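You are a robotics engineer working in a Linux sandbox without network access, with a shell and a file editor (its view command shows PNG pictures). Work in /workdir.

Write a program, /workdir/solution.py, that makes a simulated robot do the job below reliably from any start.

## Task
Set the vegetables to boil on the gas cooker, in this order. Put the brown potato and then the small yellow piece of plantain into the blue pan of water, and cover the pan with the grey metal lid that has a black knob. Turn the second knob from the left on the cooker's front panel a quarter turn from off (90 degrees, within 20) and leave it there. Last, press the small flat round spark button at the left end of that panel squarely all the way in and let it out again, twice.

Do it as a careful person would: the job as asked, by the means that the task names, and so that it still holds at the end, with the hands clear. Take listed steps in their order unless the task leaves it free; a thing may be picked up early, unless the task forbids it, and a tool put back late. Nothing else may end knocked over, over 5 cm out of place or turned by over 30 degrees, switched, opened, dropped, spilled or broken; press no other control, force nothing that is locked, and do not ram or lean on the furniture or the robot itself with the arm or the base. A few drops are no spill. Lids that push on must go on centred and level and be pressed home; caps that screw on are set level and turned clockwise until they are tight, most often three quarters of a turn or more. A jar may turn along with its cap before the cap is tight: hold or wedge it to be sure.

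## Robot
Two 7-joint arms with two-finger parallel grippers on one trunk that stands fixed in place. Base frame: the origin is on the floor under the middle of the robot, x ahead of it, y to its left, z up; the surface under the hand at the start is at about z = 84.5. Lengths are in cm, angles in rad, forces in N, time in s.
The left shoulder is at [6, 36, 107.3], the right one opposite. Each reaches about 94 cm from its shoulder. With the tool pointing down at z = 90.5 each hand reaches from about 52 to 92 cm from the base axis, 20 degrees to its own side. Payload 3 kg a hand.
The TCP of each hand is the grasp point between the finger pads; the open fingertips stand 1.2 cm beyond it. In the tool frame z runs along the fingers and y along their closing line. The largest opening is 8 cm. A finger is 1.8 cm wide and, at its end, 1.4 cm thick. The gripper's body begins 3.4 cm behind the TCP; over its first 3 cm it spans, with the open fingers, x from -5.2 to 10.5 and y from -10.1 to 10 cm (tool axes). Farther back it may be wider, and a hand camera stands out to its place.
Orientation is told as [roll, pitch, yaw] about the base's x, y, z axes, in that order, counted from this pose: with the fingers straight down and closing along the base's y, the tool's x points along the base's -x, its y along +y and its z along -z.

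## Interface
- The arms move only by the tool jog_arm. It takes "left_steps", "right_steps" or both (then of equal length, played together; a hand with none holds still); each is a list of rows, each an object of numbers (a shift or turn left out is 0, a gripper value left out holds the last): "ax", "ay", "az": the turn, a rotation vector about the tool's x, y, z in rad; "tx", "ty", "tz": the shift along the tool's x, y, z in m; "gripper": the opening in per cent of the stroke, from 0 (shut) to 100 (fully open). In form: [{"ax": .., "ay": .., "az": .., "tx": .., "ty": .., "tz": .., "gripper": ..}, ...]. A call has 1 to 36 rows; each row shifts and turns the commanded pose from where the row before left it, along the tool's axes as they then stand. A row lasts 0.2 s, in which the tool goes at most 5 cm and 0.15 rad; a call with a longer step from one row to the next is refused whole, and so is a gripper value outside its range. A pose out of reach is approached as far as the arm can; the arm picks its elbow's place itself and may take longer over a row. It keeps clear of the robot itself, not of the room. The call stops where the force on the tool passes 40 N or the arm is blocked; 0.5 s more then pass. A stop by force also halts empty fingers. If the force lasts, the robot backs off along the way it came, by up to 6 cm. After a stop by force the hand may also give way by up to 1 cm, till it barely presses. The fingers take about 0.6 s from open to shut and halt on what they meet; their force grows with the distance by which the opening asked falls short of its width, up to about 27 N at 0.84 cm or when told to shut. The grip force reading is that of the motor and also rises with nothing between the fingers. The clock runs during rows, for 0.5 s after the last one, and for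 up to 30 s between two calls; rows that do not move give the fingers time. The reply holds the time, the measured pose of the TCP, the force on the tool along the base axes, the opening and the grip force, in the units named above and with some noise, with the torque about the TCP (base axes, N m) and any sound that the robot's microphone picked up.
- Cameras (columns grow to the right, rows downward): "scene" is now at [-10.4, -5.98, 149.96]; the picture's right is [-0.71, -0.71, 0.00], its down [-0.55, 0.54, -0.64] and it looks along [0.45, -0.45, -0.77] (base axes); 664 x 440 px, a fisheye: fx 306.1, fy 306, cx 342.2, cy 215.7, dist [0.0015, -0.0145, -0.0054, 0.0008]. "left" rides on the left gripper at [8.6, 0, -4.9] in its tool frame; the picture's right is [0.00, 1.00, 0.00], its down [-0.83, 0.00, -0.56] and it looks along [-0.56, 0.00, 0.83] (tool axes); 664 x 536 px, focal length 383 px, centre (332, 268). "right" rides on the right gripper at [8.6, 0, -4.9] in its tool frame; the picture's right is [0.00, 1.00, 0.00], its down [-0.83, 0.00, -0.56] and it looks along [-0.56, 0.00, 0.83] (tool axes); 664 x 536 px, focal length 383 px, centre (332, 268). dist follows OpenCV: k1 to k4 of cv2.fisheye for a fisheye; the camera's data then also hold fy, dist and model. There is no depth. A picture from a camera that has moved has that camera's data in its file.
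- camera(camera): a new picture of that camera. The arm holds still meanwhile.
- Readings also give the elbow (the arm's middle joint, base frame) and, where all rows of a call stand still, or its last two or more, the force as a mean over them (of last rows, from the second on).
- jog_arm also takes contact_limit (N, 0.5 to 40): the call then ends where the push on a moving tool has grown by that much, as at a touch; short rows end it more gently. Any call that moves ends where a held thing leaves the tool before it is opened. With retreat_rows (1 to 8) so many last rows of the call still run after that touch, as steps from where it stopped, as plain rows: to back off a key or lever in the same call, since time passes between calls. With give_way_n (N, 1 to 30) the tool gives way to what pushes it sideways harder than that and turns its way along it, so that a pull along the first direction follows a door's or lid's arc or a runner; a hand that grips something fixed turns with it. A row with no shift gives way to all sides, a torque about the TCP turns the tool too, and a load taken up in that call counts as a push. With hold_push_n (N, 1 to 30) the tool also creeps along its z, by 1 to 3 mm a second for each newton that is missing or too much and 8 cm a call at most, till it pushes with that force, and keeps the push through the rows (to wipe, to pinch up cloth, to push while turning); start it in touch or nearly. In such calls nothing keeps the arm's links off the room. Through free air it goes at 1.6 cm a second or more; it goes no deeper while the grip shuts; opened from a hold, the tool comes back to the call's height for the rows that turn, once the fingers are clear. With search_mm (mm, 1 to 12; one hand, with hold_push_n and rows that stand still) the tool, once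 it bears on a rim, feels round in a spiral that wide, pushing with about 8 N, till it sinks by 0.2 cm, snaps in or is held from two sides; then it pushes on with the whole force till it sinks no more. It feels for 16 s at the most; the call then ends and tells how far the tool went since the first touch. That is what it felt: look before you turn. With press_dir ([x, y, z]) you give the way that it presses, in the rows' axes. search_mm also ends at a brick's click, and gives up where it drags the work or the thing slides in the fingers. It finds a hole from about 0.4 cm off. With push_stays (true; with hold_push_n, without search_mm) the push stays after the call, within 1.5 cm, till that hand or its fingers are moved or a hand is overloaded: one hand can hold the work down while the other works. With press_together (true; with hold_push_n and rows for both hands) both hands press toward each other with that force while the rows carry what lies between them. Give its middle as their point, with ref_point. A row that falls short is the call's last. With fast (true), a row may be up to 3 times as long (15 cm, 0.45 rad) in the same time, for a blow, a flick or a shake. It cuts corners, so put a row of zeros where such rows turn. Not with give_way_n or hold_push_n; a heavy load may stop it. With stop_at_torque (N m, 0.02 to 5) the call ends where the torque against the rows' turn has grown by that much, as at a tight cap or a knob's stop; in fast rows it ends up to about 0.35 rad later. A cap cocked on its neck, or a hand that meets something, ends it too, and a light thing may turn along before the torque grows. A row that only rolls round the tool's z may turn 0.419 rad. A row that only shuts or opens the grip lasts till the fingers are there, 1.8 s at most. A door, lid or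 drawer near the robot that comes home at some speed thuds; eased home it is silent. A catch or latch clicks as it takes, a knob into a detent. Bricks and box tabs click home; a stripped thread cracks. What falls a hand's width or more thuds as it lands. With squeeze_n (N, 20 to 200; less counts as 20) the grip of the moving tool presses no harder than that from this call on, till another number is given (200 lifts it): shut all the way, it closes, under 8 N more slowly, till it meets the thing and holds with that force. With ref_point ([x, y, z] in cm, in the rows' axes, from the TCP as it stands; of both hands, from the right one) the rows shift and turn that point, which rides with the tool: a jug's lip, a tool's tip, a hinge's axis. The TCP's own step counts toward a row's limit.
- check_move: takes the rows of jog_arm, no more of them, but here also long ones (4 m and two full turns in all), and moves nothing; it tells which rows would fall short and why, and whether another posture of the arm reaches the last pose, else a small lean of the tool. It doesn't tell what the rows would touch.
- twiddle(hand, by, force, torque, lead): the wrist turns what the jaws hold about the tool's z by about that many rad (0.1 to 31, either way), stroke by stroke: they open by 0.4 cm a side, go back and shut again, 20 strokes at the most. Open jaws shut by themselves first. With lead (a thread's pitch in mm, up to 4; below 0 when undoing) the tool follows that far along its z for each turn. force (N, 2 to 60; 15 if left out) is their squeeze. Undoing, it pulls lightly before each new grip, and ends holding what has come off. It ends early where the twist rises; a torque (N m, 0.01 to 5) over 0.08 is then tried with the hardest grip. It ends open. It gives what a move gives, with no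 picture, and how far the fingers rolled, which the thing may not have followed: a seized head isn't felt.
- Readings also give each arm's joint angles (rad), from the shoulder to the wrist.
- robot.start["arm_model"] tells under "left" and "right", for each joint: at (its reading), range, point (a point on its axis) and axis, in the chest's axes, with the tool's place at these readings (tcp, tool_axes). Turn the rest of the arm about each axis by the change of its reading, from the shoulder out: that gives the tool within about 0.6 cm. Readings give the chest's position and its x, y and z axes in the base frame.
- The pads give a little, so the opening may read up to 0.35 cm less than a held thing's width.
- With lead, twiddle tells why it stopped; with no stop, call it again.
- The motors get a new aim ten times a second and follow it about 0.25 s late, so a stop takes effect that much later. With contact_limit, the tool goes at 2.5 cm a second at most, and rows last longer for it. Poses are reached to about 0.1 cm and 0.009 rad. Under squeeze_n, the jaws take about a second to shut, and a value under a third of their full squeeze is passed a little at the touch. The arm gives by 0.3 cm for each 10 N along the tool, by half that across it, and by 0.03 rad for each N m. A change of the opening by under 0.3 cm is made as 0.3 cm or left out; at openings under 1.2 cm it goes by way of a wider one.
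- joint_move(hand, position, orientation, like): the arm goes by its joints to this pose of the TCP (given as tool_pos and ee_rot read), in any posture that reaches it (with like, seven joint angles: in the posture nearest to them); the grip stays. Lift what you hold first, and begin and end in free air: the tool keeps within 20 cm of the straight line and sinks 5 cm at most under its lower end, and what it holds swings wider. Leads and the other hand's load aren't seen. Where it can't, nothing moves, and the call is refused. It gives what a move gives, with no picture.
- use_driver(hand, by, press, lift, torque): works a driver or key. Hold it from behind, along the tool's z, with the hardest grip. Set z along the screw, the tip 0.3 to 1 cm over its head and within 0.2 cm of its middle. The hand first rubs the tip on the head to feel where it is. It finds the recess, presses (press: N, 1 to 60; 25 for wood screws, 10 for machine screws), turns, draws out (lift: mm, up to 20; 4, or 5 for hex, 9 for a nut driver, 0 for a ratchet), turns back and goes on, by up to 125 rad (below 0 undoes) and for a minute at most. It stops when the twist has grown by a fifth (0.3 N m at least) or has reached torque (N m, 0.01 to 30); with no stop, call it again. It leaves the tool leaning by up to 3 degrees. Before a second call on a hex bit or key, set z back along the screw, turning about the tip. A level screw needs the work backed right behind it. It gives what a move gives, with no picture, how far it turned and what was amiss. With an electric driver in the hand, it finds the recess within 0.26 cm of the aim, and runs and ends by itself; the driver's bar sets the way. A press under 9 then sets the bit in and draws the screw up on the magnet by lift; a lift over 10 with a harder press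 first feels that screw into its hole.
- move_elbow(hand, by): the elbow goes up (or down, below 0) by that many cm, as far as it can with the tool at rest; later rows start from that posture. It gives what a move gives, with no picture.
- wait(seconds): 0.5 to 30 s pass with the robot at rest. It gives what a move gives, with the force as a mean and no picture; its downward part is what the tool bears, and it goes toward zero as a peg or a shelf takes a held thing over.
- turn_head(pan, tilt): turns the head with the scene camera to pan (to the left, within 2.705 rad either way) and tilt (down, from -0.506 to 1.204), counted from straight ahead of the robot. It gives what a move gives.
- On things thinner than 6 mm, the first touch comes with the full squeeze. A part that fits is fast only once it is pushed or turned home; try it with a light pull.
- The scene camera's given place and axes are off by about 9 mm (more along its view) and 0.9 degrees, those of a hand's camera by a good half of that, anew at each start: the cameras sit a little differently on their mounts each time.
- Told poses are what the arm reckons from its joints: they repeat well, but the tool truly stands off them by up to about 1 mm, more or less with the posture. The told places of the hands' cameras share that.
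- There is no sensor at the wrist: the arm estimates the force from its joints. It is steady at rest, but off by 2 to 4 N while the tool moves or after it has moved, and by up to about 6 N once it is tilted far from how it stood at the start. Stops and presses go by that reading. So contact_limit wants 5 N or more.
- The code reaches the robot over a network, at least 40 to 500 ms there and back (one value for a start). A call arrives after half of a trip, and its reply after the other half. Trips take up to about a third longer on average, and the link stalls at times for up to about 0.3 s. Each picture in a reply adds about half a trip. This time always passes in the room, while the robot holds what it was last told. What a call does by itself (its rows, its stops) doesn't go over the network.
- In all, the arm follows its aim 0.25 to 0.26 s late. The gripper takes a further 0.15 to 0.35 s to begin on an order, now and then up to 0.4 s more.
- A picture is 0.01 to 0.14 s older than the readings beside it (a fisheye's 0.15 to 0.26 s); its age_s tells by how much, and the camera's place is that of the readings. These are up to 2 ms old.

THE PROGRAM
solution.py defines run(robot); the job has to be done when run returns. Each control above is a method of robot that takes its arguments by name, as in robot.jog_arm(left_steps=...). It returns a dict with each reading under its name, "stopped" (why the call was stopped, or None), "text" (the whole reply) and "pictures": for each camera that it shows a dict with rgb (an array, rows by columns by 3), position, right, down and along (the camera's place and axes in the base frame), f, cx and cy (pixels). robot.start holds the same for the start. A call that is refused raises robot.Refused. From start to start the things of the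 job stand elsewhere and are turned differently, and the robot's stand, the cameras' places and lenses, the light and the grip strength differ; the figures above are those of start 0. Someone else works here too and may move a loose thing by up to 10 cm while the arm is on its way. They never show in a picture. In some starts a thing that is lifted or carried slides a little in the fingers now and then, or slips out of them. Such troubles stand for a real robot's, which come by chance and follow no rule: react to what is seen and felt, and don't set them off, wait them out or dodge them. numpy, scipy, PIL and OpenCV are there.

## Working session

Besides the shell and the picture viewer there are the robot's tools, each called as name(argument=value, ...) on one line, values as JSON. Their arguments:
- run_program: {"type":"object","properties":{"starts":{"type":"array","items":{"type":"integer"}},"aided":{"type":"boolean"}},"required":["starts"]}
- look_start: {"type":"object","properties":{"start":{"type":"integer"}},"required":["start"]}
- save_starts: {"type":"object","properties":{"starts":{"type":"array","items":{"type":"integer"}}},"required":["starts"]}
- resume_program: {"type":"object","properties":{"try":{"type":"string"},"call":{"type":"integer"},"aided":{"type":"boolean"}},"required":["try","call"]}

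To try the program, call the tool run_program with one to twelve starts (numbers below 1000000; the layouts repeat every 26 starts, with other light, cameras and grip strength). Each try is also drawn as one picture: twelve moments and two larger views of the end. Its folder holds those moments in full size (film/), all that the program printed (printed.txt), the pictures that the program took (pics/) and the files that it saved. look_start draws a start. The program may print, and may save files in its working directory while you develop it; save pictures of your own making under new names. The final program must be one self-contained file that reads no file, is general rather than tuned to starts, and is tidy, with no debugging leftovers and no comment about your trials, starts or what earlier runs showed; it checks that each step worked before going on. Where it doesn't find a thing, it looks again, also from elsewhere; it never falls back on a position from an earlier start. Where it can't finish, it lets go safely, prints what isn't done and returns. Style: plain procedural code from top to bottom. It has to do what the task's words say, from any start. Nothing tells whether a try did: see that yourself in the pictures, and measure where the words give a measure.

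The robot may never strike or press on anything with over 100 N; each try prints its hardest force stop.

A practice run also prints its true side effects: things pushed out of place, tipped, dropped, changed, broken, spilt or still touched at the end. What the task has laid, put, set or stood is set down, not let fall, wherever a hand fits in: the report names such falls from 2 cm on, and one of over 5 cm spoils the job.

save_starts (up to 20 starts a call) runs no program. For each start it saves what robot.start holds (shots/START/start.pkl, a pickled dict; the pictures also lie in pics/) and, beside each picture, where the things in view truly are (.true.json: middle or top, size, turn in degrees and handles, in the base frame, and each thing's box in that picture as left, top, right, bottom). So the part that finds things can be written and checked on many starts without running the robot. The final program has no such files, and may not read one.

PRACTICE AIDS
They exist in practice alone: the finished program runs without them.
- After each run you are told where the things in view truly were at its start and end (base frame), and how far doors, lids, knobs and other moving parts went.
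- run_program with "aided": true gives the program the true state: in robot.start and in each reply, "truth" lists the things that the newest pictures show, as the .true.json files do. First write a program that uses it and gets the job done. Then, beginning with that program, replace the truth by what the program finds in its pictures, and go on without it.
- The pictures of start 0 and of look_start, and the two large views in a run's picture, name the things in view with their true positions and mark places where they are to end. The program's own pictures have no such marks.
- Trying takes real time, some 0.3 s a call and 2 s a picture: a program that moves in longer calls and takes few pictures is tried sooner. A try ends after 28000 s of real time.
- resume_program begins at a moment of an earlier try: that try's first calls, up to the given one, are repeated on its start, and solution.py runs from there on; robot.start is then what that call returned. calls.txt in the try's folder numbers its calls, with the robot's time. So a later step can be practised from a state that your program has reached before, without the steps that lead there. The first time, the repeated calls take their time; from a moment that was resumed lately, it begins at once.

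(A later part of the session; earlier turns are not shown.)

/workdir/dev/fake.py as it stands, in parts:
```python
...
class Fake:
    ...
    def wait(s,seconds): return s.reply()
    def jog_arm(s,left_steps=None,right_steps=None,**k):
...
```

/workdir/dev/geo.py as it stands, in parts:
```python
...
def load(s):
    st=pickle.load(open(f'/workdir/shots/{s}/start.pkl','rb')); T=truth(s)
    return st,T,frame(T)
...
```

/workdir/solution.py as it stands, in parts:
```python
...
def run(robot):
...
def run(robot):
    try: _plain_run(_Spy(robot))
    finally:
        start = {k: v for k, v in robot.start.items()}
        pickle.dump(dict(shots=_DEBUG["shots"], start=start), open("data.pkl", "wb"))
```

```bash
cd /workdir/runs; for d in 011_start16 012_start16 013_start16 014_start16 015_start16 017_start16 018_start16 019_start16 020_start0 021_start13; do echo "== $d"; (cat $d/log.txt 2>/dev/null | grep -i "plantain\|gentl" | head -12; head -c 1300 $d/printed.txt) | cut -c1-170; done
```

```text
== 011_start16
4.3 70.7 4.27 0.0
  wait 71.8 4.27 0.0
3.95 73.0 3.98 0.1
  wait 74.1 3.98 0.1
3.6 75.4 3.63 1.7
  wait 76.4 3.63 1.4
3.28 78.2 3.44 5.1
  wait 79.3 3.39 7.2
wait 81.8 3.39 7.4
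lift 83.2 3.39 7.5
shake 84.6 3.39 7.7
down 85.9 3.39 7.4
open 86.9 5.59 0.0
== 012_start16
   = glimpses plantain -> [[11.84, 38.2, 89.9]] cpu 0.0
   = sight plantain -> {'place': [11.2, 38.1, 89.9]} cpu 0.0
   = sight plantain -> {'place': [11.2, 38.1, 89.9]} cpu 0.0
   = sight plantain -> {'place': [11.2, 38.1, 89.9]} cpu 0.0
   = measure plantain -> {'place': [11.2, 38.1, 89.9], 'narrow': 2.11} cpu 0.0
   = sight plantain -> {'place': [11.2, 38.1, 89.9]} cpu 0.0
   = still_there right plantain -> True cpu 0.0
57 t85 jog_a r take>close_gently>set_fingers [11.2, 38.1, 90.8] w 4.7 0.1 F [-1.7, -1.3, 1.2] 
58 t86 wait r take>close_gently [11.2, 38.1, 90.8] w 4.7 0.1 F [-1.8, -1.2, 0.7] 
59 t87 jog_a r take>close_gently>set_fingers [11.2, 38.1, 90.8] w 4.4 0.0 F [-1.8, -1.1, 0.8] 
60 t88 wait r take>close_gently [11.2, 38.1, 90.8] w 4.4 0.1 F [-1.8, -1.1, 1.0] 
61 t89 jog_a r take>close_gently>set_fingers [11.2, 38.1, 90.8] w 4.0 0.0 F [-1.7, -1.2, 0.8] 
All steps are done.
== 013_start16
4.5: 4.49 0.1  4.2: 4.2 0.0  3.9: 3.91 0.0  3.6: 3.16 14.7  (3.6 0.1)  4.5: 4.49 0.0
3.6: 3.6 0.1  (3.6 0.1)  4.5: 4.49 0.0
4.1: 4.1 0.1  3.8: 3.79 0.0  3.5: 3.5 0.0  (3.5 0.0)  4.5: 4.49 0.0
3.9: 3.91 0.0  3.6: 3.6 0.0  (3.6 0.1)  4.5: 4.49 0.0
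3.5: 3.5 0.1  (3.5 0.0)  4.5: 4.49 0.0
3.9: 3.91 0.0  3.6: 3.6 0.1  (3.6 0.0)  3.3: 2.93 15.6 STOP  (3.28 0.0)  4.5: 4.47 0.1
3.9: 3.86 0.2  3.6: 3.57 0.0  (3.57 0.0)  4.5: 4.47 0.1
4.0: 3.98 0.1  3.7: 3.67 0.0  (3.67 0.1)  3.4: 3.37 0.0  (3.37 0.1)  4.5: 4.47 0.0
3.9: 3.86 0.0  3.6: 3.57 0.0  (3.57 0.1)  4.5: 4.47 0.1
== 014_start16
sq20 3.5 1.5s 3.49/3.6! 3.49/3.4 3.49/3.3
sq20 3.5 1.1s 3.47/21.8 3.49/0.1 3.49/0.0
 turned
sq20 3.5 1.4s 3.43/3.4 3.43/3.4 3.43/3.1
sq20 3.4 1.7s 3.42/4.2! 3.42/3.9 3.42/3.9
sq20 3.4 1.2s 3.46/2.2 3.46/2.8 3.46/2.7
sq20 3.4 1.0s 3.47/3.3 3.46/2.3 3.46/3.0
wig 3.5 1.9s 3.51/2.1 3.51/1.6 3.51/1.9
wig 3.5 2.3s 3.44/3.9 3.44/3.0 3.44/2.9
wig 3.5 2.2s 3.54/0.0 3.54/0.1 3.54/0.1
 turned
3.6 1.2s 3.64/0.0 3.64/0.1 3.64/0.1
 turned
== 015_start16
W3.4 3.0s 3.5/3.6; W3.4 3.2s 3.47/4.5; W3.4 2.7s 3.5/3.4; W3.4 1.4s 2.98/14.5! KICK 3.43/0.1; W3.1 1.1s 2.74/17.0! KICK 3.08/0.0; W2.8 3.0s 2.88/2.9; W2.8 1.6s 2.53/18.5!
== 017_start16
3.6 3.63/1.3 (3.63/1.2); 3.6 3.51/3.5 (3.51/3.2); 3.6 3.51/3.5 (3.51/3.6); 3.6 3.51/3.9 (3.51/3.3); 3.6 3.5/2.8 (3.5/3.6); 3.6 3.51/3.1 (3.51/2.5); 3.6 3.51/2.9 (3.51/3.3
== 018_start16
4.0>3.3 3.42/6.2; 6.0>3.3 3.42/6.0; 3.7>3.3 3.44/4.3; 6.0>3.2 3.33/8.0; 3.9>3.2 3.35/6.8; 4.0>3.3 3.42/3.7; 6.0>3.3 2.91/15.4! KICK 3.28/0.0; 3.7>3.3 3.28/0.1 KICK 3.28/0
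4.0>3.3 3.04/19.4 KICK 3.3/0.0; 6.0>3.3 3.3/0.0 KICK 3.3/0.1; 3.7>3.3 3.3/0.0 KICK 3.3/0.0; 6.0>3.2 3.22/0.5 KICK 3.22/0.3; 3.9>3.2 3.22/0.1 KICK 3.22/0.2; 4.0>3.3 3.32/0
4.0>3.3 3.33/4.0; 6.0>3.3 3.33/3.2; 3.7>3.3 3.32/4.9; 6.0>3.2 3.28/5.5; 3.9>3.2 3.32/3.6; 4.0>3.3 2.9/15.1! KICK 3.29/0.1; 6.0>3.3 3.29/0.0 KICK 3.29/0.1; 3.7>3.3 3.29/0.
4.0>3.3 3.32/0.7 KICK 3.32/0.7; 6.0>3.3 3.35/0.3 KICK 3.35/0.4; 3.7>3.3 3.35/0.1 KICK 3.35/0.1; 6.0>3.2 2.84/15.3! KICK 3.23/0.1; 3.9>3.2 3.23/0.1 KICK 3.23/0.1; 4.0>3.3 
== 019_start16
3.2 3.36/9.2; 3.2 3.37/7.8; 3.2 3.33/7.9; 3.2 3.36/6.9; 3.2 3.36/6.6; 3.2 3.35/7.1; 3.2 3.33/8.0; 3.2 3.35/6.7; 3.2 3.35/7.1; 3.2 3.35/6.3; 3.2 3.29/10.3; 3.2 3.35/6.9; 3
== 020_start0
[ 0.95  0.7   0.35  1.62 -0.67  0.61  0.9 ] [-1.93 -0.5  -0.06  2.6  -0.03  1.3  -0.77]
left 0 ['stopped', 'text', 'left hand would fall short', 'pictures'] left hand would fall short: row 1, 2, 3 (row 1: the arm would meet the robot's body; short by 1.4 cm 
left 180 ['stopped', 'text', 'left hand would fall short', 'pictures'] left hand would fall short: row 1, 2, 3 (row 1: the arm would meet the other arm; short by 11.0 cm 
right 0 ['stopped', 'text', 'right hand would fall short', 'pictures'] right hand would fall short: row 1, 2, 3 (row 1: the arm would meet the other arm; short by 38.9 cm
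right 180 ['stopped', 'text', 'right hand would fall short', 'pictures'] right hand would fall short: row 1, 2, 3 (row 1: the arm would meet the robot's body; short by 28
== 021_start13
True
0
time: 14.6
left_tool_pos: [32.17, -40.95, 76.97]
left_ee_rot: [-1.016, 0.771, 1.238]
left_contact_force: [3.7, 6.2, -1.7]
left_torque: [-0.34, 0.2, -0.71]
left_gripper_width: 8.02
left_grip_force: 0.1
left_joint angles: [1.656, 1.229, -0.567, 1.22, -1.829, 0.344, -1.213]
left_elbow: [7.69, 3.6, 111.31]
left hand out of reach, approached as far as the arm can: row 11 (row 11: the arm would meet the robot's body; short by 0.8 cm and 0.0 rad)
right_tool_pos: [-5.47, -66.53, 104.44]
right_ee_rot: [0
```

```bash
cd /workdir/runs; for d in 014_start16 015_start16 017_start16 018_start16 019_start16; do echo "== $d"; python - $d <<'E'
import sys,re
s=open(sys.argv[1]+'/solution.py').read()
i=s.rfind('def run(')
j=s.rfind('\n\n\n',0,i)
print(s[i:][:1700])
E
head -c 1500 $d/printed.txt; done
```

```text
== 014_start16
def run(robot):
    def rd(r): return f"{r[H+'_gripper_width']}/{r[H+'_grip_force']}" + ("!" if r["stopped"] else "")
    def jog(rows, **k): return robot.jog_arm(**{H + "_steps": rows}, **k)
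    def g(w): return {"gripper": w / 8 * 100}
    turns = [0]
    def trial(tag, rows, **k):
        t = jog([g(4.5)])["time"]
        r = jog(rows, **k); out = [f"{r['time']-t:.1f}s", rd(r)]
        for _ in range(2):
            r = robot.wait(seconds=0.5); out.append(rd(r))
        print(tag, *out)
        if r[H + "_grip_force"] < 0.7:
            jog([g(5.5)], squeeze_n=200); turns[0] += 1
            jog([{"az": -0.35}] * 3 if turns[0] == 1 else [{"az": 0.35}] * 6)
            print(" turned")
        return turns[0] < 3
    wig = lambda w, n: [dict(g(w), tz=0.0002 * (-1) ** i) for i in range(n)]
    tests = [("sq20 3.5", [g(3.5)], dict(squeeze_n=20))] * 3 + [("sq20 3.4", [g(3.4)], dict(squeeze_n=20))] * 3 \
        + [("wig 3.5", wig(3.5, 6), dict(squeeze_n=200))] * 3 + [("3.6", [g(3.6)], {})] * 3 + [("3.5", [g(3.5)], {})] * 3 + [("3.4", [g(3.4)], {})] * 3
    for tag, rows, k in tests:
        if not trial(tag, rows, **k): break

sq20 3.5 1.5s 3.49/3.6! 3.49/3.4 3.49/3.3
sq20 3.5 1.1s 3.47/21.8 3.49/0.1 3.49/0.0
 turned
sq20 3.5 1.4s 3.43/3.4 3.43/3.4 3.43/3.1
sq20 3.4 1.7s 3.42/4.2! 3.42/3.9 3.42/3.9
sq20 3.4 1.2s 3.46/2.2 3.46/2.8 3.46/2.7
sq20 3.4 1.0s 3.47/3.3 3.46/2.3 3.46/3.0
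wig 3.5 1.9s 3.51/2.1 3.51/1.6 3.51/1.9
wig 3.5 2.3s 3.44/3.9 3.44/3.0 3.44/2.9
wig 3.5 2.2s 3.54/0.0 3.54/0.1 3.54/0.1
 turned
3.6 1.2s 3.64/0.0 3.64/0.1 3.64/0.1
 turned
== 015_start16
def run(robot):
    H = "left" if robot.start["left_gripper_width"] < 7 else "right"
    def rd(r): return f"{r[H+'_gripper_width']}/{r[H+'_grip_force']}" + ("!" if r["stopped"] else "")
    def jog(rows, **k): return robot.jog_arm(**{H + "_steps": rows}, **k)
    def g(w): return {"gripper": w / 8 * 100}
    wig = lambda w, n: [dict(g(w), tz=0.0002 * (-1) ** i) for i in range(n)]
    styles = {"W": lambda w: wig(w, 10), "Z": lambda w: [g(w)] + [{}] * 8, "S": lambda w: [g(w)]}
    w0, line = 3.7, []
    for style in "W" * 14 + "Z" * 14 + "S" * 14:
        ask = round(w0 - 0.27, 1)
        t = jog([g(ask + 0.7)])["time"]
        r = jog(styles[style](ask)); a = rd(r); t = r["time"] - t
        r = robot.wait(seconds=1.0); F = r[H + "_grip_force"]
        line.append(f"{style}{ask} {t:.1f}s {a}" + (f" KICK {rd(r)}" if F < 0.8 else ""))
        if F < 0.8: w0 -= 0.3
        else: w0 = 0.5 * w0 + 0.5 * (r[H + "_gripper_width"] + F / 23)
        if w0 < 2.2: break
    print("; ".join(line))

W3.4 3.0s 3.5/3.6; W3.4 3.2s 3.47/4.5; W3.4 2.7s 3.5/3.4; W3.4 1.4s 2.98/14.5! KICK 3.43/0.1; W3.1 1.1s 2.74/17.0! KICK 3.08/0.0; W2.8 3.0s 2.88/2.9; W2.8 1.6s 2.53/18.5! KICK 2.81/0.5; W2.5 3.2s 2.6/6.7; W2.5 3.2s 2.62/5.7; W2.6 3.1s 2.65/4.5; W2.6 2.8s 2.67/3.3; W2.6 2.8s 2.69/3.4; W2.6 3.0s 2.65/4.8; W2.6 2.7s 2.67/3.6; Z2.6 2.7s 2.69/3.3; Z2.6 1.5s 2.38/19.6!; Z2.7 2.6s 2.74/0.1 KICK 2.74/0.1; Z2.4 1.9s 2.23/20.9!; Z2.6 2.7s 2.6/0.2 KICK 2.6/0.1; Z2.3 2.8s 2.37/4.3; Z2.3 2.8s 2.39/3.4; Z2.3 2.7s 2.35/4.4; Z2.3 2.5s 2.38/3.1; Z2.3 2.5s 2.39/3.0; Z2.3 1.7s 2.2/23.1!; Z2.5 2.7s 2.51/0.1 KICK 2.51/0.1; Z2.2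 1.8s 2.09/23.3!; Z2.5 2.8s 2.53/0.0 KICK 2.53/0.1; S2.2 1.4s 2.03/21.2!; S2.4 1.0s 2.44/0.1 KICK 2.44/0.1; S2.1 1.0s 2.18/5.0; S2.1 1.1s 2.23/3.5; S2.1 1.4s 2.18/5.0; S2.1 1.2s 2.23/3.2; S2.1 1.4s 2.18/4.9; S2.1 0.9s 2.23/3.5; S2.1 1.3s 2.18/5.2; S2.1 1.2s 2.21/3.6; S2.1 1.0s 2.18/4.8; S2.1 1.0s 2.23/3.3; S2.1 1.7s 1.99/23.1!; S2.4 1.0s 2.37/0.1 KICK 2.37/0.0
== 017_start16
def run(robot):
    H = "left" if robot.start["left_gripper_width"] < 7 else "right"
    def rd(r): return f"{r[H+'_gripper_width']}/{r[H+'_grip_force']}" + ("!" if r["stopped"] else "")
    def jog(rows, **k): return robot.jog_arm(**{H + "_steps": rows}, **k)
    def g(w): return {"gripper": w / 8 * 100}
    def close(ask, back=0.9):
        jog([g(ask + back)])
        r = jog([g(ask)]); a = rd(r); big = r[H + "_grip_force"] > 12
        r = robot.wait(seconds=1.5)
        return a, r, big
    line = []
    for ask in [3.6] * 14 + [3.2] * 10:
        a, r, big = close(ask)
        line.append(f"{ask} {a} ({rd(r)})")
    print("; ".join(line))

3.6 3.63/1.3 (3.63/1.2); 3.6 3.51/3.5 (3.51/3.2); 3.6 3.51/3.5 (3.51/3.6); 3.6 3.51/3.9 (3.51/3.3); 3.6 3.5/2.8 (3.5/3.6); 3.6 3.51/3.1 (3.51/2.5); 3.6 3.51/2.9 (3.51/3.3); 3.6 3.5/3.4 (3.5/2.8); 3.6 3.51/3.1 (3.51/3.3); 3.6 3.51/2.9 (3.51/3.9); 3.6 3.51/4.1 (3.5/3.5); 3.6 3.51/3.2 (3.51/2.8); 3.6 3.51/3.5 (3.51/3.3); 3.6 3.51/3.7 (3.51/3.2); 3.2 3.36/8.9 (3.35/9.1); 3.2 3.37/7.3 (3.37/7.6); 3.2 3.35/9.2 (3.35/9.1); 3.2 3.37/7.3 (3.37/7.4); 3.2 3.35/8.6 (3.35/8.9); 3.2 3.37/7.2 (3.37/7.6); 3.2 3.36/5.8 (3.36/6.0); 3.2 3.35/7.3 (3.35/6.9); 3.2 3.29/9.4 (3.35/6.6); 3.2 3.35/6.5 (3.35/6.5)
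== 018_start16
def run(robot):
    H = "left" if robot.start["left_gripper_width"] < 7 else "right"
    def rd(r): return f"{r[H+'_gripper_width']}/{r[H+'_grip_force']}" + ("!" if r["stopped"] else "")
    def jog(rows, **k): return robot.jog_arm(**{H + "_steps": rows}, **k)
    def g(w): return {"gripper": w / 8 * 100}
    jog([{"az": -0.35}] * 3)
    for block in range(4):
        line = []
        for ask, back in [(3.3, 4.0), (3.3, 6.0), (3.3, 3.7), (3.2, 6.0), (3.2, 3.9)] * 2:
            jog([g(back)])
            a = rd(jog([g(ask)])); r = robot.wait(seconds=1.5)
            line.append(f"{back}>{ask} {a}" + ("" if r[H + "_grip_force"] > 1 else f" KICK {rd(r)}"))
        print("; ".join(line))
        jog([g(5.5)]); jog([{"az": 0.35}] * 2)

4.0>3.3 3.42/6.2; 6.0>3.3 3.42/6.0; 3.7>3.3 3.44/4.3; 6.0>3.2 3.33/8.0; 3.9>3.2 3.35/6.8; 4.0>3.3 3.42/3.7; 6.0>3.3 2.91/15.4! KICK 3.28/0.0; 3.7>3.3 3.28/0.1 KICK 3.28/0.0; 6.0>3.2 3.19/0.6 KICK 3.19/0.2; 3.9>3.2 3.21/1.0 KICK 3.21/0.1
4.0>3.3 3.04/19.4 KICK 3.3/0.0; 6.0>3.3 3.3/0.0 KICK 3.3/0.1; 3.7>3.3 3.3/0.0 KICK 3.3/0.0; 6.0>3.2 3.22/0.5 KICK 3.22/0.3; 3.9>3.2 3.22/0.1 KICK 3.22/0.2; 4.0>3.3 3.32/0.0 KICK 3.32/0.1; 6.0>3.3 3.32/0.0 KICK 3.32/0.0; 3.7>3.3 3.32/0.0 KICK 3.32/0.1; 6.0>3.2 3.23/0.6 KICK 3.23/0.6; 3.9>3.2 3.23/0.0 KICK 3.23/0.0
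4.0>3.3 3.33/4.0; 6.0>3.3 3.33/3.2; 3.7>3.3 3.32/4.9; 6.0>3.2 3.28/5.5; 3.9>3.2 3.32/3.6; 4.0>3.3 2.9/15.1! KICK 3.29/0.1; 6.0>3.3 3.29/0.0 KICK 3.29/0.1; 3.7>3.3 3.29/0.0 KICK 3.29/0.1; 6.0>3.2 3.21/0.5 KICK 3.21/0.2; 3.9>3.2 3.21/0.3 KICK 3.21/0.2
4.0>3.3 3.32/0.7 KICK 3.32/0.7; 6.0>3.3 3.35/0.3 KICK 3.35/0.4; 3.7>3.3 3.35/0.1 KICK 3.35/0.1; 6.0>3.2 2.84/15.3! KICK 3.23/0.1; 3.9>3.2 3.23/0.1 KICK 3.23/0.1; 4.0>3.3 3.33/0.1 KICK 3.33/0.0; 6.0>3.3 3.33/0.0 KICK 3.33/0.1; 3.7>3.3 3.33/0.1 KICK 3.33/0.1; 6.0>3.2 3.23/0.1 KICK 3.23/0.1; 3.9>3.2 3.23/0.0 KICK 3.23/0.0
== 019_start16
def run(robot):
    H = "left" if robot.start["left_gripper_width"] < 7 else "right"
    def rd(r): return f"{r[H+'_gripper_width']}/{r[H+'_grip_force']}" + ("!" if r["stopped"] else "")
    def jog(rows, **k): return robot.jog_arm(**{H + "_steps": rows}, **k)
    def g(w): return {"gripper": w / 8 * 100}
    w0, line = 3.7, []
    for i in range(50):
        ask = round(w0 - 0.48, 1)
        jog([g(6.0 if i % 2 else ask + 0.8)])
        a = rd(jog([g(ask)])); r = robot.wait(seconds=0.8); F = r[H + "_grip_force"]
        line.append(f"{ask} {a}" + (f" KICK {rd(r)}" if F < 0.8 else ""))
        w0 = w0 - 0.45 if F < 0.8 else 0.5 * w0 + 0.5 * (r[H + "_gripper_width"] + F / 23)
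        if w0 < 2.2: break
    print("; ".join(line))

3.2 3.36/9.2; 3.2 3.37/7.8; 3.2 3.33/7.9; 3.2 3.36/6.9; 3.2 3.36/6.6; 3.2 3.35/7.1; 3.2 3.33/8.0; 3.2 3.35/6.7; 3.2 3.35/7.1; 3.2 3.35/6.3; 3.2 3.29/10.3; 3.2 3.35/6.9; 3.2 3.35/6.9; 3.2 3.32/7.9; 3.2 3.35/6.2; 3.2 3.35/6.1; 3.2 3.35/6.8; 3.2 3.35/6.6; 3.1 3.28/6.6; 3.1 3.26/7.0; 3.1 3.28/7.4; 3.1 3.26/7.5; 3.1 3.26/7.2; 3.1 3.28/6.9; 3.1 3.26/7.4; 3.1 3.28/7.6; 3.1 3.26/7.7; 3.1 3.26/6.8; 3.1 3.28/7.5; 3.1 3.26/7.3; 3.1 3.26/7.2; 3.1 3.26/7.5; 3.1 3.26/6.9; 3.1 3.26/7.1; 3.1 3.26/7.4; 3.1 3.26/7.1; 3.1 3.26/7.2; 3.1 3.28/7.1; 3.1 3.28/7.8; 3.1 3.26/7.6; 3.1 3.26/7.4; 3.1 3.26/6.7; 3.1 3.28/7.3; 3.1 3.26/7.1; 3.1 3.28/7.5; 3.1 3.26/6.9; 3.1 3.28/7.7; 3.1 3.26/6.8; 3.1 3.26/7.2; 3.1 3.26/7.3
```

```bash
cd /workdir/runs; for d in 02[2-9]_start*; do n=$(grep "close_gently>set_fingers" $d/log.txt | head -1 | cut -d' ' -f1); [ -n "$n" ] && echo $d $(sed -n "$((n-1)),$((n))p" $d/calls.txt | awk '{printf "%s ", $2}') $(grep "close_gently>set_fingers" $d/log.txt | head -1 | grep -o " w [0-9. ]*"); done
cat > /workdir/solution.py <<'E'
def run(robot):
    H = "right"
    def rd(r): return f"{r[H+'_gripper_width']}/{r[H+'_grip_force']}" + ("!" if r["stopped"] else "")
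    def jog(rows, **k): return robot.jog_arm(**{H + "_steps": rows}, **k)
    def g(w): return {"gripper": w / 8 * 100}
    t = robot.start["time"]
    line = []
    for i in range(12):
        r = jog([g(3.2)]); a = rd(r); dt = r["time"] - t
        r = robot.wait(seconds=0.8)
        line.append(f"{dt:.1f}s {a} ({rd(r)})")
        if r[H + "_gripper_width"] < 3.25: break
        t = jog([g(6.0)])["time"]
    print("; ".join(line))
E
```

```text
022_start0 74.4 75.8 w 3.43 6.4
022_start1 84.6 85.9 w 3.4 6.8
022_start11 88.1 89.5 w 3.38 8.2
022_start19 78.0 79.4 w 3.39 8.8
022_start36 94.3 95.8 w 3.18 0.1
022_start4 107.0 108.2 w 3.2 0.1
027_start0 86.4 87.6 w 3.43 6.1
027_start2 126.3 127.6 w 3.4 7.8
028_start0 88.2 89.4 w 3.43 6.6
028_start19 98.5 99.8 w 3.42 8.0
028_start2 123.5 124.8 w 3.4 6.1
028_start27 105.3 106.6 w 3.41 7.4
029_start11 113.0 114.4 w 3.38 7.8
029_start12 111.6 112.8 w 3.39 6.7
029_start13 93.3 94.5 w 3.42 7.2
029_start16 129.6 131.6 w 3.14 0.6
029_start26 92.1 93.2 w 3.42 6.4
029_start36 115.3 117.7 w 3.37 9.1
029_start4 120.1 121.3 w 3.39 7.0
029_start9 202.2 204.2 w 3.39 7.9grep: 023_start19/log.txt: No such file or directory
grep: 026_start19/log.txt: No such file or directory
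```

resume_program(try="029_start16", call=88)

```text
start 16: the program ran to its end; ended at 133 s after 2 calls; force stops 0; side effects: plantain piece broken; plantain piece is still touched; picture: runs/030_start16/film.png
truly, at the start (base frame, cm): potato middle [95.9, 27.9, 91.2], turned -65.0 degrees; milk pan middle [82.0, -14.4, 91.9], turned -90.0 degrees; fried plantain piece middle [74.7, 24.4, 89.9], turned 6.0 degrees; pot lid middle [89.5, -31.0, 89.9], turned -90.0 degrees; front left ring knob middle [63.5, -13.7, 79.8], turned to 0.0 degrees (shut 0.0, open 150.0); spark button middle [64.3, 1.6, 79.6], slid to -0.0 (shut 0.0, open 0.3); back right ring knob middle [63.5, -29.7, 79.8], turned to 0.0 degrees (shut 0.0, open 150.0); front right ring knob middle [63.5, -21.7, 79.8], turned to 0.0 degrees (shut 0.0, open 150.0); oven knob middle [63.5, -38.2, 79.8], turned to 0.0 degrees (shut 0.0, open 190.0)
truly, at the end (base frame, cm): milk pan middle [81.6, -14.1, 91.9], turned -91.0 degrees; fried plantain piece middle [74.7, 24.4, 89.9], turned 6.0 degrees; pot lid middle [89.5, -31.0, 89.9], turned -90.0 degrees; back left ring knob middle [63.5, -5.7, 79.8], turned to 0.0 degrees (shut 0.0, open 150.0); pan support middle [93.5, -7.4, 86.1], turned -90.0 degrees; dish soap tub middle [116.2, 25.5, 91.8], turned -128.0 degrees; dish sponge middle [116.2, 25.5, 93.8]
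truly, parts that move: front left ring knob turns from 0 (shut) to 150 (open) degrees: 0 at the start, 0 to 0 on the way, 0 at the end; spark button slides from 0 (shut) to 3 (open) mm: -0 at the start, -0 to -0 on the way, -0 at the end; back right ring knob turns from 0 (shut) to 150 (open) degrees: 0 at the start, 0 to 0 on the way, 0 at the end; front right ring knob turns from 0 (shut) to 150 (open) degrees: 0 at the start, 0 to 0 on the way, 0 at the end; oven knob turns from 0 (shut) to 190 (open) degrees: 0 at the start, 0 to 0 on the way, 0 at the end; back left ring knob turns from 0 (shut) to 150 (open) degrees: 0 at the start, 0 to 0 on the way, 0 at the end; hot tap turns from 0 (shut) to 120 (open) degrees: 0 at the start, 0 to 0 on the way, 0 at the end; tap spout turns from -50 (shut) to 50 (open) degrees: -42 at the start, -42 to -42 on the way, -42 at the end
2.0s 3.14/0.9! (3.18/2.3)
```

```bash
cd /workdir; sed -i 's/t = robot.start\["time"\]/jog([g(6.5)]); t = jog([g(6.0)])["time"]/; s/range(12)/range(30)/' solution.py; cat solution.py | head -8
```

```text
def run(robot):
    H = "right"
    def rd(r): return f"{r[H+'_gripper_width']}/{r[H+'_grip_force']}" + ("!" if r["stopped"] else "")
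    def jog(rows, **k): return robot.jog_arm(**{H + "_steps": rows}, **k)
    def g(w): return {"gripper": w / 8 * 100}
    jog([g(6.5)]); t = jog([g(6.0)])["time"]
    line = []
    for i in range(30):
```

resume_program(try="029_start16", call=88)

```text
start 16: the program ran to its end; ended at 135 s after 4 calls; force stops 0; side effects: plantain piece broken; plantain piece is still touched; picture: runs/031_start16/film.png
truly, at the start (base frame, cm): potato middle [95.9, 27.9, 91.2], turned -65.0 degrees; milk pan middle [82.0, -14.4, 91.9], turned -90.0 degrees; fried plantain piece middle [74.7, 24.4, 89.9], turned 6.0 degrees; pot lid middle [89.5, -31.0, 89.9], turned -90.0 degrees; front left ring knob middle [63.5, -13.7, 79.8], turned to 0.0 degrees (shut 0.0, open 150.0); spark button middle [64.3, 1.6, 79.6], slid to -0.0 (shut 0.0, open 0.3); back right ring knob middle [63.5, -29.7, 79.8], turned to 0.0 degrees (shut 0.0, open 150.0); front right ring knob middle [63.5, -21.7, 79.8], turned to 0.0 degrees (shut 0.0, open 150.0); oven knob middle [63.5, -38.2, 79.8], turned to 0.0 degrees (shut 0.0, open 190.0)
truly, at the end (base frame, cm): milk pan middle [81.6, -14.1, 91.9], turned -91.0 degrees; fried plantain piece middle [74.7, 24.4, 89.9], turned 6.0 degrees; pot lid middle [89.5, -31.0, 89.9], turned -90.0 degrees; back left ring knob middle [63.5, -5.7, 79.8], turned to 0.0 degrees (shut 0.0, open 150.0); pan support middle [93.5, -7.4, 86.1], turned -90.0 degrees; dish soap tub middle [116.2, 25.5, 91.8], turned -128.0 degrees; dish sponge middle [116.2, 25.5, 93.8]
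truly, parts that move: front left ring knob turns from 0 (shut) to 150 (open) degrees: 0 at the start, 0 to 0 on the way, 0 at the end; spark button slides from 0 (shut) to 3 (open) mm: -0 at the start, -0 to -0 on the way, -0 at the end; back right ring knob turns from 0 (shut) to 150 (open) degrees: 0 at the start, 0 to 0 on the way, 0 at the end; front right ring knob turns from 0 (shut) to 150 (open) degrees: 0 at the start, 0 to 0 on the way, 0 at the end; oven knob turns from 0 (shut) to 190 (open) degrees: 0 at the start, 0 to 0 on the way, 0 at the end; back left ring knob turns from 0 (shut) to 150 (open) degrees: 0 at the start, 0 to 0 on the way, 0 at the end
2.0s 4.19/0.2! (3.22/1.4)
```

```bash
cat > /workdir/solution.py <<'E'
def run(robot):
    H = "right"
    def rd(r): return f"{r['time']:.2f}:{r[H+'_gripper_width']}/{r[H+'_grip_force']}" + ("!" if r["stopped"] else "")
    def jog(rows, **k): return robot.jog_arm(**{H + "_steps": rows}, **k)
    def g(w): return {"gripper": w / 8 * 100}
    for k in range(3):
        line = [rd(jog([dict(g(3.2), tz=0.0002)]))]
        for i in range(14):
            line.append(rd(robot.camera(camera=H)))
        print(" ".join(line))
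        print(rd(jog([dict(g(6.0), tz=-0.0002), {}, {}])))
E
```

```text
(no output)
```

resume_program(try="029_start16", call=88)

```text
start 16: the program crashed; ended at 132 s after 2 calls; force stops 0; side effects: plantain piece broken; plantain piece is still touched; picture: runs/032_start16/film.png
truly, at the start (base frame, cm): potato middle [95.9, 27.9, 91.2], turned -65.0 degrees; milk pan middle [82.0, -14.4, 91.9], turned -90.0 degrees; fried plantain piece middle [74.7, 24.4, 89.9], turned 6.0 degrees; pot lid middle [89.5, -31.0, 89.9], turned -90.0 degrees; front left ring knob middle [63.5, -13.7, 79.8], turned to 0.0 degrees (shut 0.0, open 150.0); spark button middle [64.3, 1.6, 79.6], slid to -0.0 (shut 0.0, open 0.3); back right ring knob middle [63.5, -29.7, 79.8], turned to 0.0 degrees (shut 0.0, open 150.0); front right ring knob middle [63.5, -21.7, 79.8], turned to 0.0 degrees (shut 0.0, open 150.0); oven knob middle [63.5, -38.2, 79.8], turned to 0.0 degrees (shut 0.0, open 190.0)
truly, at the end (base frame, cm): milk pan middle [81.6, -14.1, 91.9], turned -91.0 degrees; fried plantain piece middle [74.7, 24.4, 89.9], turned 6.0 degrees; pot lid middle [89.5, -31.0, 89.9], turned -90.0 degrees; back left ring knob middle [63.5, -5.7, 79.8], turned to 0.0 degrees (shut 0.0, open 150.0); pan support middle [93.5, -7.4, 86.1], turned -90.0 degrees; dish soap tub middle [116.2, 25.5, 91.8], turned -128.0 degrees; dish sponge middle [116.2, 25.5, 93.8]
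truly, parts that move: front left ring knob turns from 0 (shut) to 150 (open) degrees: 0 at the start, 0 to 0 on the way, 0 at the end; spark button slides from 0 (shut) to 3 (open) mm: -0 at the start, -0 to -0 on the way, -0 at the end; back right ring knob turns from 0 (shut) to 150 (open) degrees: 0 at the start, 0 to 0 on the way, 0 at the end; front right ring knob turns from 0 (shut) to 150 (open) degrees: 0 at the start, 0 to 0 on the way, 0 at the end; oven knob turns from 0 (shut) to 190 (open) degrees: 0 at the start, 0 to 0 on the way, 0 at the end; back left ring knob turns from 0 (shut) to 150 (open) degrees: 0 at the start, 0 to 0 on the way, 0 at the end
Traceback (most recent call last):
  File "solution.py", line 9, in run
    line.append(rd(robot.camera(camera=H)))
                ~~^^^^^^^^^^^^^^^^^^^^^^^^
  File "solution.py", line 3, in rd
    def rd(r): return f"{r['time']:.2f}:{r[H+'_gripper_width']}/{r[H+'_grip_force']}" + ("!" if r["stopped"] else "")
                         ~^^^^^^^^
KeyError: 'time'
```

```bash
cd /workdir/dev; cat shots.py; python - <<'E'
import pickle,numpy as np,glob
from scipy.spatial.transform import Rotation as R
np.set_printoptions(precision=2,suppress=True)
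for f in sorted(glob.glob('/workdir/runs/02[2-9]_start*/data.pkl')):
    d=pickle.load(open(f,'rb'))
    for i,s in enumerate(d['shots']):
        if 'take>holds>plantain' in s['tag']:
            h=s['hand']; r=s['r']; A=R.from_euler('xyz',r[h+'_ee_rot']).as_matrix()@np.diag([-1.,1,-1]); p=np.array(r[h+'_tool_pos'])-[0,0,0.8]
            pre=[t for t in d['shots'][i-1]['truth'] if 'plantain' in t['name']]
            if not pre: continue
            c=np.array(pre[0]['centre'])
            print(f.split('/')[3],h[0],'pitch %.0f'%np.degrees(np.arcsin(A[2,0])),'centre in tool',(c-p)@A,'base',(c-p),r[h+'_gripper_width'],r[h+'_grip_force'],'yaw rel %.0f'%((np.degrees(np.arctan2(A[1,1],A[0,1]))-pre[0]['yaw'])%180))
E
```

```text
import pickle, cv2, numpy as np
def run(name):
    d = pickle.load(open(f'/workdir/runs/{name}/data.pkl','rb'))
    return d
def pic(s):
    p = dict(s['pic']); p['rgb'] = cv2.imdecode(s['png'], 1); return p
022_start0 r pitch 0 centre in tool [ 0.01 -0.01  0.97] base [ 0.    0.01 -0.97] 3.43 5.9 yaw rel 37
022_start1 r pitch 0 centre in tool [-0.03 -0.03  1.04] base [-0.04  0.01 -1.04] 3.4 6.4 yaw rel 57
022_start11 l pitch 0 centre in tool [-0.01 -0.02  1.02] base [-0.02  0.01 -1.02] 3.38 8.6 yaw rel 144
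022_start19 r pitch 0 centre in tool [-0.03 -0.08  0.97] base [ 0.02  0.08 -0.97] 3.39 8.3 yaw rel 159
022_start36 r pitch -0 centre in tool [-0.   -0.01  1.05] base [-0.01  0.   -1.05] 2.41 0.0 yaw rel 21
022_start36 r pitch 30 centre in tool [-0.41 -0.02  0.91] base [ 0.09 -0.04 -0.99] 3.33 9.3 yaw rel 99
022_start4 r pitch 10 centre in tool [-0.19 -0.01  1.08] base [ 0.    0.01 -1.1 ] 2.4 0.0 yaw rel 139
022_start4 r pitch 0 centre in tool [ 0.05 -0.01  0.94] base [ 0.05  0.   -0.94] 3.39 7.0 yaw rel 146
027_start0 r pitch 0 centre in tool [-0.18  0.18  0.96] base [-0.14  0.21 -0.96] 3.43 6.5 yaw rel 36
027_start2 l pitch -0 centre in tool [0.09 0.03 1.35] base [ 0.03  0.08 -1.35] 3.4 7.3 yaw rel 126
028_start0 r pitch 0 centre in tool [-0.26  0.14  1.08] base [-0.07  0.28 -1.08] 3.43 6.7 yaw rel 36
028_start19 r pitch -0 centre in tool [0.01 0.09 1.03] base [-0.08  0.04 -1.03] 3.42 8.2 yaw rel 68
028_start2 l pitch 0 centre in tool [ 0.02 -0.    1.16] base [ 0.02  0.01 -1.16] 3.4 6.9 yaw rel 66
028_start27 r pitch 0 centre in tool [-0.15  0.02  0.92] base [-0.15  0.03 -0.92] 3.41 7.5 yaw rel 177
029_start11 l pitch -0 centre in tool [-0.04 -0.06  1.31] base [-0.03 -0.07 -1.31] 3.38 7.8 yaw rel 53
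029_start12 l pitch 20 centre in tool [-0.43 -0.03  1.24] base [ 0.02  0.02 -1.31] 3.39 6.7 yaw rel 84
029_start13 r pitch -0 centre in tool [0.02 0.17 1.01] base [-0.1  -0.13 -1.01] 3.42 7.5 yaw rel 127
029_start16 r pitch 46 centre in tool [-0.9   0.13  0.42] base [-0.16 -0.31 -0.94] 3.18 2.6 yaw rel 126
029_start26 r pitch 0 centre in tool [-0.04  0.08  1.06] base [-0.07  0.06 -1.06] 3.42 6.6 yaw rel 36
029_start36 r pitch 10 centre in tool [-0.17 -0.03  1.1 ] base [ 0.02  0.03 -1.11] 3.37 9.1 yaw rel 147
029_start4 r pitch 10 centre in tool [-0.1  -0.08  1.05] base [ 0.11  0.04 -1.05] 3.39 7.6 yaw rel 139
029_start9 r pitch 30 centre in tool [-0.63  0.08  0.9 ] base [-0.08 -0.1  -1.1 ] 3.39 7.5 yaw rel 172
```

```bash
cat > /workdir/solution.py <<'E'
def run(robot):
    H = "right"
    def rd(r): return f"{r[H+'_gripper_width']}/{r[H+'_grip_force']}" + ("!" if r["stopped"] else "")
    def jog(rows, **k): return robot.jog_arm(**{H + "_steps": rows}, **k)
    def g(w): return {"gripper": w / 8 * 100}
    t = jog([{"tx": -0.004, "tz": -0.002, "ty": 0.0006}] * 2)["time"]
    line = []
    for i in range(30):
        r = jog([g(3.2)]); a = rd(r); dt = r["time"] - t
        r = robot.wait(seconds=0.8)
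        line.append(f"{dt:.1f}s {a}")
        if r[H + "_gripper_width"] < 3.25: break
        t = jog([g(6.0)])["time"]
    print("; ".join(line))
E
```

```text
(no output)
```

resume_program(try="029_start16", call=88)

```text
start 16: the program ran to its end; ended at 262 s after 91 calls; force stops 0; side effects: none; picture: runs/033_start16/film.png
truly, at the start (base frame, cm): potato middle [95.9, 27.9, 91.2], turned -65.0 degrees; milk pan middle [82.0, -14.4, 91.9], turned -90.0 degrees; fried plantain piece middle [74.7, 24.4, 89.9], turned 6.0 degrees; pot lid middle [89.5, -31.0, 89.9], turned -90.0 degrees; front left ring knob middle [63.5, -13.7, 79.8], turned to 0.0 degrees (shut 0.0, open 150.0); spark button middle [64.3, 1.6, 79.6], slid to -0.0 (shut 0.0, open 0.3); back right ring knob middle [63.5, -29.7, 79.8], turned to 0.0 degrees (shut 0.0, open 150.0); front right ring knob middle [63.5, -21.7, 79.8], turned to 0.0 degrees (shut 0.0, open 150.0); oven knob middle [63.5, -38.2, 79.8], turned to 0.0 degrees (shut 0.0, open 190.0)
truly, at the end (base frame, cm): milk pan middle [81.6, -14.1, 91.9], turned -91.0 degrees; fried plantain piece middle [74.7, 24.3, 89.9], turned 6.0 degrees; pot lid middle [89.5, -31.0, 89.9], turned -90.0 degrees; back left ring knob middle [63.5, -5.7, 79.8], turned to 0.0 degrees (shut 0.0, open 150.0); pan support middle [93.5, -7.4, 86.1], turned -90.0 degrees; dish soap tub middle [116.2, 25.5, 91.8], turned -128.0 degrees; dish sponge middle [116.2, 25.5, 93.8]
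truly, parts that move: front left ring knob turns from 0 (shut) to 150 (open) degrees: 0 at the start, 0 to 0 on the way, 0 at the end; spark button slides from 0 (shut) to 3 (open) mm: -0 at the start, -0 to -0 on the way, -0 at the end; back right ring knob turns from 0 (shut) to 150 (open) degrees: 0 at the start, 0 to 0 on the way, 0 at the end; front right ring knob turns from 0 (shut) to 150 (open) degrees: 0 at the start, 0 to 0 on the way, 0 at the end; oven knob turns from 0 (shut) to 190 (open) degrees: 0 at the start, 0 to 0 on the way, 0 at the end; back left ring knob turns from 0 (shut) to 150 (open) degrees: 0 at the start, 0 to 0 on the way, 0 at the end
1.8s 3.32/6.6; 1.9s 3.33/5.8; 2.0s 3.33/5.7; 1.9s 3.35/5.6; 1.9s 3.32/6.2; 1.8s 3.32/6.4; 2.2s 3.33/6.0; 1.0s 3.28/8.9; 1.9s 3.32/6.4; 1.9s 3.32/6.0; 1.9s 3.32/5.9; 1.9s 3.33/5.8; 1.9s 3.35/6.2; 1.9s 3.3/7.1; 1.9s 3.33/5.9; 1.9s 3.36/4.9; 1.9s 3.35/5.3; 2.0s 3.33/5.8; 2.0s 3.33/6.2; 1.2s 3.28/8.7; 1.9s 3.35/5.8; 1.9s 3.35/5.4; 2.0s 3.33/6.2; 1.9s 3.35/5.6; 1.9s 3.3/6.6; 1.9s 3.33/6.5; 1.9s 3.33/5.9; 1.9s 3.35/5.5; 1.9s 3.33/5.5; 1.9s 3.36/5.0
```

```bash
cd /workdir/runs; grep "move_lid>take" 029_start16/log.txt | cut -c1-150 | head; cat > /workdir/solution.py <<'E'
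def run(robot):
    H = "right" if robot.start["right_gripper_width"] < 7 else "left"
    def rd(r): return f"{r[H+'_gripper_width']}/{r[H+'_grip_force']}" + ("!" if r["stopped"] else "")
    def jog(rows, **k): return robot.jog_arm(**{H + "_steps": rows}, **k)
    def g(w): return {"gripper": w / 8 * 100}
    t = robot.start["time"]
    for ask in (3.3, 3.2, 3.15, 3.1, 3.05, 3.0, 2.9, 2.8, 2.7, 2.6, 2.4, 2.0, 0):
        line = []
        for i in range(4):
            r = jog([g(ask)]); a = rd(r); dt = r["time"] - t
            r = robot.wait(seconds=0.8)
            line.append(f"{dt:.1f}s {a} ({rd(r)})")
            t = jog([g(5.5)])["time"]
        print(ask, "; ".join(line))
E
```

```text
118 t165 jog_a r move_lid>take>reach>jog [24.6, -17.2, 99.4] w 7.98 0.0 F [-0.3, -0.5, -1.4] 
119 pic 35 right cover_pan>move_lid>take>still_there>snap
120 t167 jog_a r move_lid>take>set_fingers [24.5, -17.2, 99.4] w 5.47 0.1 F [-0.3, -0.2, -1.2] 
121 t168 jog_a r move_lid>take>jog [25.3, -17.1, 96.6] w 5.47 0.0 F [-1.6, -0.7, -0.6] 
122 pic 36 right cover_pan>move_lid>take>still_there>snap
123 t171 jog_a r move_lid>take>jog [26.7, -17.1, 91.9] w 5.47 0.1 F [-1.1, -0.1, -1.3] 
124 t172 jog_a r move_lid>take>set_fingers [26.7, -17.1, 91.9] w 3.25 26.7 F [-0.9, -0.1, -1.1] 
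125 t173 jog_a r move_lid>take>jog [26.7, -17.0, 92.6] w 3.25 26.4 F [-1.4, -0.1, -2.1] 
```

resume_program(try="029_start16", call=123)

```text
start 16: the program ran to its end; ended at 385 s after 156 calls; force stops 0; side effects: plantain piece broken; picture: runs/034_start16/film.png
truly, at the start (base frame, cm): potato middle [95.9, 27.9, 91.2], turned -65.0 degrees; milk pan middle [82.0, -14.4, 91.9], turned -90.0 degrees; fried plantain piece middle [74.7, 24.4, 89.9], turned 6.0 degrees; pot lid middle [89.5, -31.0, 89.9], turned -90.0 degrees; front left ring knob middle [63.5, -13.7, 79.8], turned to 0.0 degrees (shut 0.0, open 150.0); spark button middle [64.3, 1.6, 79.6], slid to -0.0 (shut 0.0, open 0.3); back right ring knob middle [63.5, -29.7, 79.8], turned to 0.0 degrees (shut 0.0, open 150.0); front right ring knob middle [63.5, -21.7, 79.8], turned to 0.0 degrees (shut 0.0, open 150.0); oven knob middle [63.5, -38.2, 79.8], turned to 0.0 degrees (shut 0.0, open 190.0)
truly, at the end (base frame, cm): milk pan middle [81.6, -14.1, 91.9], turned -91.0 degrees; pot lid middle [89.5, -31.0, 89.9], turned -90.0 degrees; front left ring knob middle [63.5, -13.7, 79.8], turned to 0.0 degrees (shut 0.0, open 150.0); pan support middle [93.5, -31.0, 86.1], turned -90.0 degrees; burner cap middle [82.0, -31.0, 86.3], turned -90.0 degrees; pan support middle [93.5, -7.4, 86.1], turned -90.0 degrees; back right ring knob middle [63.5, -29.7, 79.8], turned to 0.0 degrees (shut 0.0, open 150.0); oven knob middle [63.5, -38.2, 79.8], turned to 0.0 degrees (shut 0.0, open 190.0); front right ring knob middle [63.5, -21.7, 79.8], turned to 0.0 degrees (shut 0.0, open 150.0); back left ring knob middle [63.5, -5.7, 79.8], turned to 0.0 degrees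 (shut 0.0, open 150.0)
truly, parts that move: front left ring knob turns from 0 (shut) to 150 (open) degrees: 0 at the start, 0 to 0 on the way, 0 at the end; spark button slides from 0 (shut) to 3 (open) mm: -0 at the start, -0 to -0 on the way, -0 at the end; back right ring knob turns from 0 (shut) to 150 (open) degrees: 0 at the start, 0 to 0 on the way, 0 at the end; front right ring knob turns from 0 (shut) to 150 (open) degrees: 0 at the start, 0 to 0 on the way, 0 at the end; oven knob turns from 0 (shut) to 190 (open) degrees: 0 at the start, 0 to 0 on the way, 0 at the end; back left ring knob turns from 0 (shut) to 150 (open) degrees: 0 at the start, 0 to 0 on the way, 0 at the end
3.3 1.4s 3.28/13.5 (3.28/14.4); 1.0s 3.28/14.1 (3.28/13.6); 1.1s 3.28/13.5 (3.28/13.9); 1.1s 3.28/13.8 (3.28/13.8)
3.2 1.6s 3.28/16.1 (3.28/16.8); 1.6s 3.28/16.2 (3.28/16.3); 1.7s 3.28/15.8 (3.28/16.3); 1.9s 3.28/15.7 (3.28/16.3)
3.15 1.9s 3.28/16.2 (3.28/16.4); 1.9s 3.28/16.3 (3.28/16.1); 1.9s 3.28/16.1 (3.28/15.9); 1.9s 3.28/15.5 (3.28/16.9)
3.1 1.9s 3.28/15.7 (3.28/15.7); 1.9s 3.28/16.0 (3.28/16.3); 1.9s 3.28/16.2 (3.28/15.9); 1.8s 3.28/16.4 (3.28/16.6)
3.05 1.9s 3.28/16.1 (3.28/16.0); 1.8s 3.28/16.0 (3.28/16.6); 1.9s 3.28/16.3 (3.28/16.1); 1.9s 3.28/15.8 (3.28/16.4)
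3.0 2.1s 3.28/15.7 (3.28/16.5); 1.7s 3.28/16.6 (3.28/16.4); 1.8s 3.28/15.8 (3.28/16.8); 1.9s 3.28/16.0 (3.28/16.2)
2.9 1.2s 3.28/18.5 (3.28/18.4); 1.8s 3.28/16.4 (3.28/16.2); 1.7s 3.28/16.6 (3.28/16.6); 1.8s 3.28/16.0 (3.28/16.4)
2.8 1.3s 3.26/22.8 (3.26/23.8); 1.2s 3.26/21.0 (3.26/21.4); 1.2s 3.26/21.3 (3.26/21.2); 1.2s 3.26/21.1 (3.26/21.1)
2.7 1.9s 3.25/26.2 (3.25/26.4); 1.8s 3.25/26.2 (3.25/26.7); 1.8s 3.25/26.6 (3.25/26.0); 1.9s 3.25/26.2 (3.25/26.1)
2.6 1.6s 3.25/26.7 (3.25/26.9); 1.7s 3.25/27.4 (3.25/26.3); 1.8s 3.25/26.6 (3.25/26.4); 1.9s 3.25/26.5 (3.25/26.5)
2.4 1.2s 3.26/23.8 (3.26/24.6); 1.3s 3.26/24.4 (3.26/24.3); 1.1s 3.26/24.4 (3.26/24.2); 1.2s 3.26/24.5 (3.26/24.1)
2.0 1.2s 3.25/27.0 (3.25/27.2); 1.2s 3.25/27.4 (3.25/27.3); 1.1s 3.25/27.2 (3.25/26.4); 1.2s 3.25/26.7 (3.25/27.3)
0 1.7s 3.25/27.2 (3.25/27.3); 1.7s 3.25/27.7 (3.25/27.2); 1.4s 3.25/26.8 (3.25/26.4); 1.8s 3.25/26.7 (3.25/27.4)
```

```bash
cd /workdir/runs; cat > /workdir/solution.py <<'E'
ASKS = [2.9] * 3
def run(robot):
    H = "right" if robot.start["right_gripper_width"] < 7 else "left"
    def rd(r): return f"{r[H+'_gripper_width']}/{r[H+'_grip_force']}" + ("!" if r["stopped"] else "")
    def jog(rows, **k): return robot.jog_arm(**{H + "_steps": rows}, **k)
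    def g(w): return {"gripper": w / 8 * 100}
    t = robot.start["time"]; line = []
    for ask in ASKS:
        r = jog([g(ask)]); a = rd(r); dt = r["time"] - t
        r = robot.wait(seconds=2.0)
        line.append(f"{ask}: {dt:.1f}s {a} ({rd(r)})")
        t = jog([g(6)])["time"]
    print("; ".join(line))
E
```

```text
(no output)
```

resume_program(try="028_start0", call=61)

```text
start 0: the program ran to its end; ended at 105 s after 9 calls; force stops 0; side effects: none; picture: runs/035_start0/film.png
truly, at the start (base frame, cm): potato middle [84.1, -40.8, 91.2], turned 142.0 degrees; milk pan middle [44.3, -57.6, 91.9], turned -135.0 degrees; fried plantain piece middle [63.0, -17.7, 89.9], turned -49.0 degrees; pot lid middle [37.8, -74.6, 89.9], turned -135.0 degrees; front left ring knob middle [31.7, -44.0, 79.8], turned to 0.0 degrees (shut 0.0, open 150.0); spark button middle [43.1, -33.7, 79.6], slid to -0.0 (shut 0.0, open 0.3)
truly, at the end (base frame, cm): potato middle [48.2, -52.9, 90.5], turned 79.0 degrees; milk pan middle [44.2, -57.6, 91.9], turned -135.0 degrees; fried plantain piece middle [63.1, -17.8, 89.9], turned -49.0 degrees; front left ring knob middle [31.7, -44.0, 79.8], turned to 0.0 degrees (shut 0.0, open 150.0); spark button middle [43.1, -33.7, 79.6], slid to -0.0 (shut 0.0, open 0.3); back left ring knob middle [37.3, -38.3, 79.8], turned to 0.0 degrees (shut 0.0, open 150.0); pan support middle [57.4, -60.7, 86.1], turned -135.0 degrees
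truly, parts that move: front left ring knob turns from 0 (shut) to 150 (open) degrees: 0 at the start, 0 to 0 on the way, 0 at the end; spark button slides from 0 (shut) to 3 (open) mm: -0 at the start, -0 to -0 on the way, -0 at the end; back left ring knob turns from 0 (shut) to 150 (open) degrees: 0 at the start, 0 to 0 on the way, 0 at the end; front right ring knob turns from 0 (shut) to 150 (open) degrees: 0 at the start, 0 to 0 on the way, 0 at the end; hot tap turns from 0 (shut) to 120 (open) degrees: 0 at the start, 0 to 0 on the way, 0 at the end; oven door turns from 0 (shut) to 88 (open) degrees: -0 at the start, -0 to -0 on the way, -0 at the end
2.9: 2.0s 3.33/13.4 (3.33/13.5); 2.9: 1.9s 3.33/12.7 (3.33/12.9); 2.9: 1.8s 3.33/13.0 (3.33/12.9)
```

```bash
cd /workdir; sed -i '1s/.*/ASKS = [3.1, 3.0, 2.8, 2.8, 2.75, 2.7, 2.65, 2.6]/' solution.py; sed -i 's/        t = jog(\[g(6)\])\["time"\]/        if r[H + "_gripper_width"] < 3.15: break\n&/' solution.py; cat solution.py | tail -5
```

```text
        r = robot.wait(seconds=2.0)
        line.append(f"{ask}: {dt:.1f}s {a} ({rd(r)})")
        if r[H + "_gripper_width"] < 3.15: break
        t = jog([g(6)])["time"]
    print("; ".join(line))
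```

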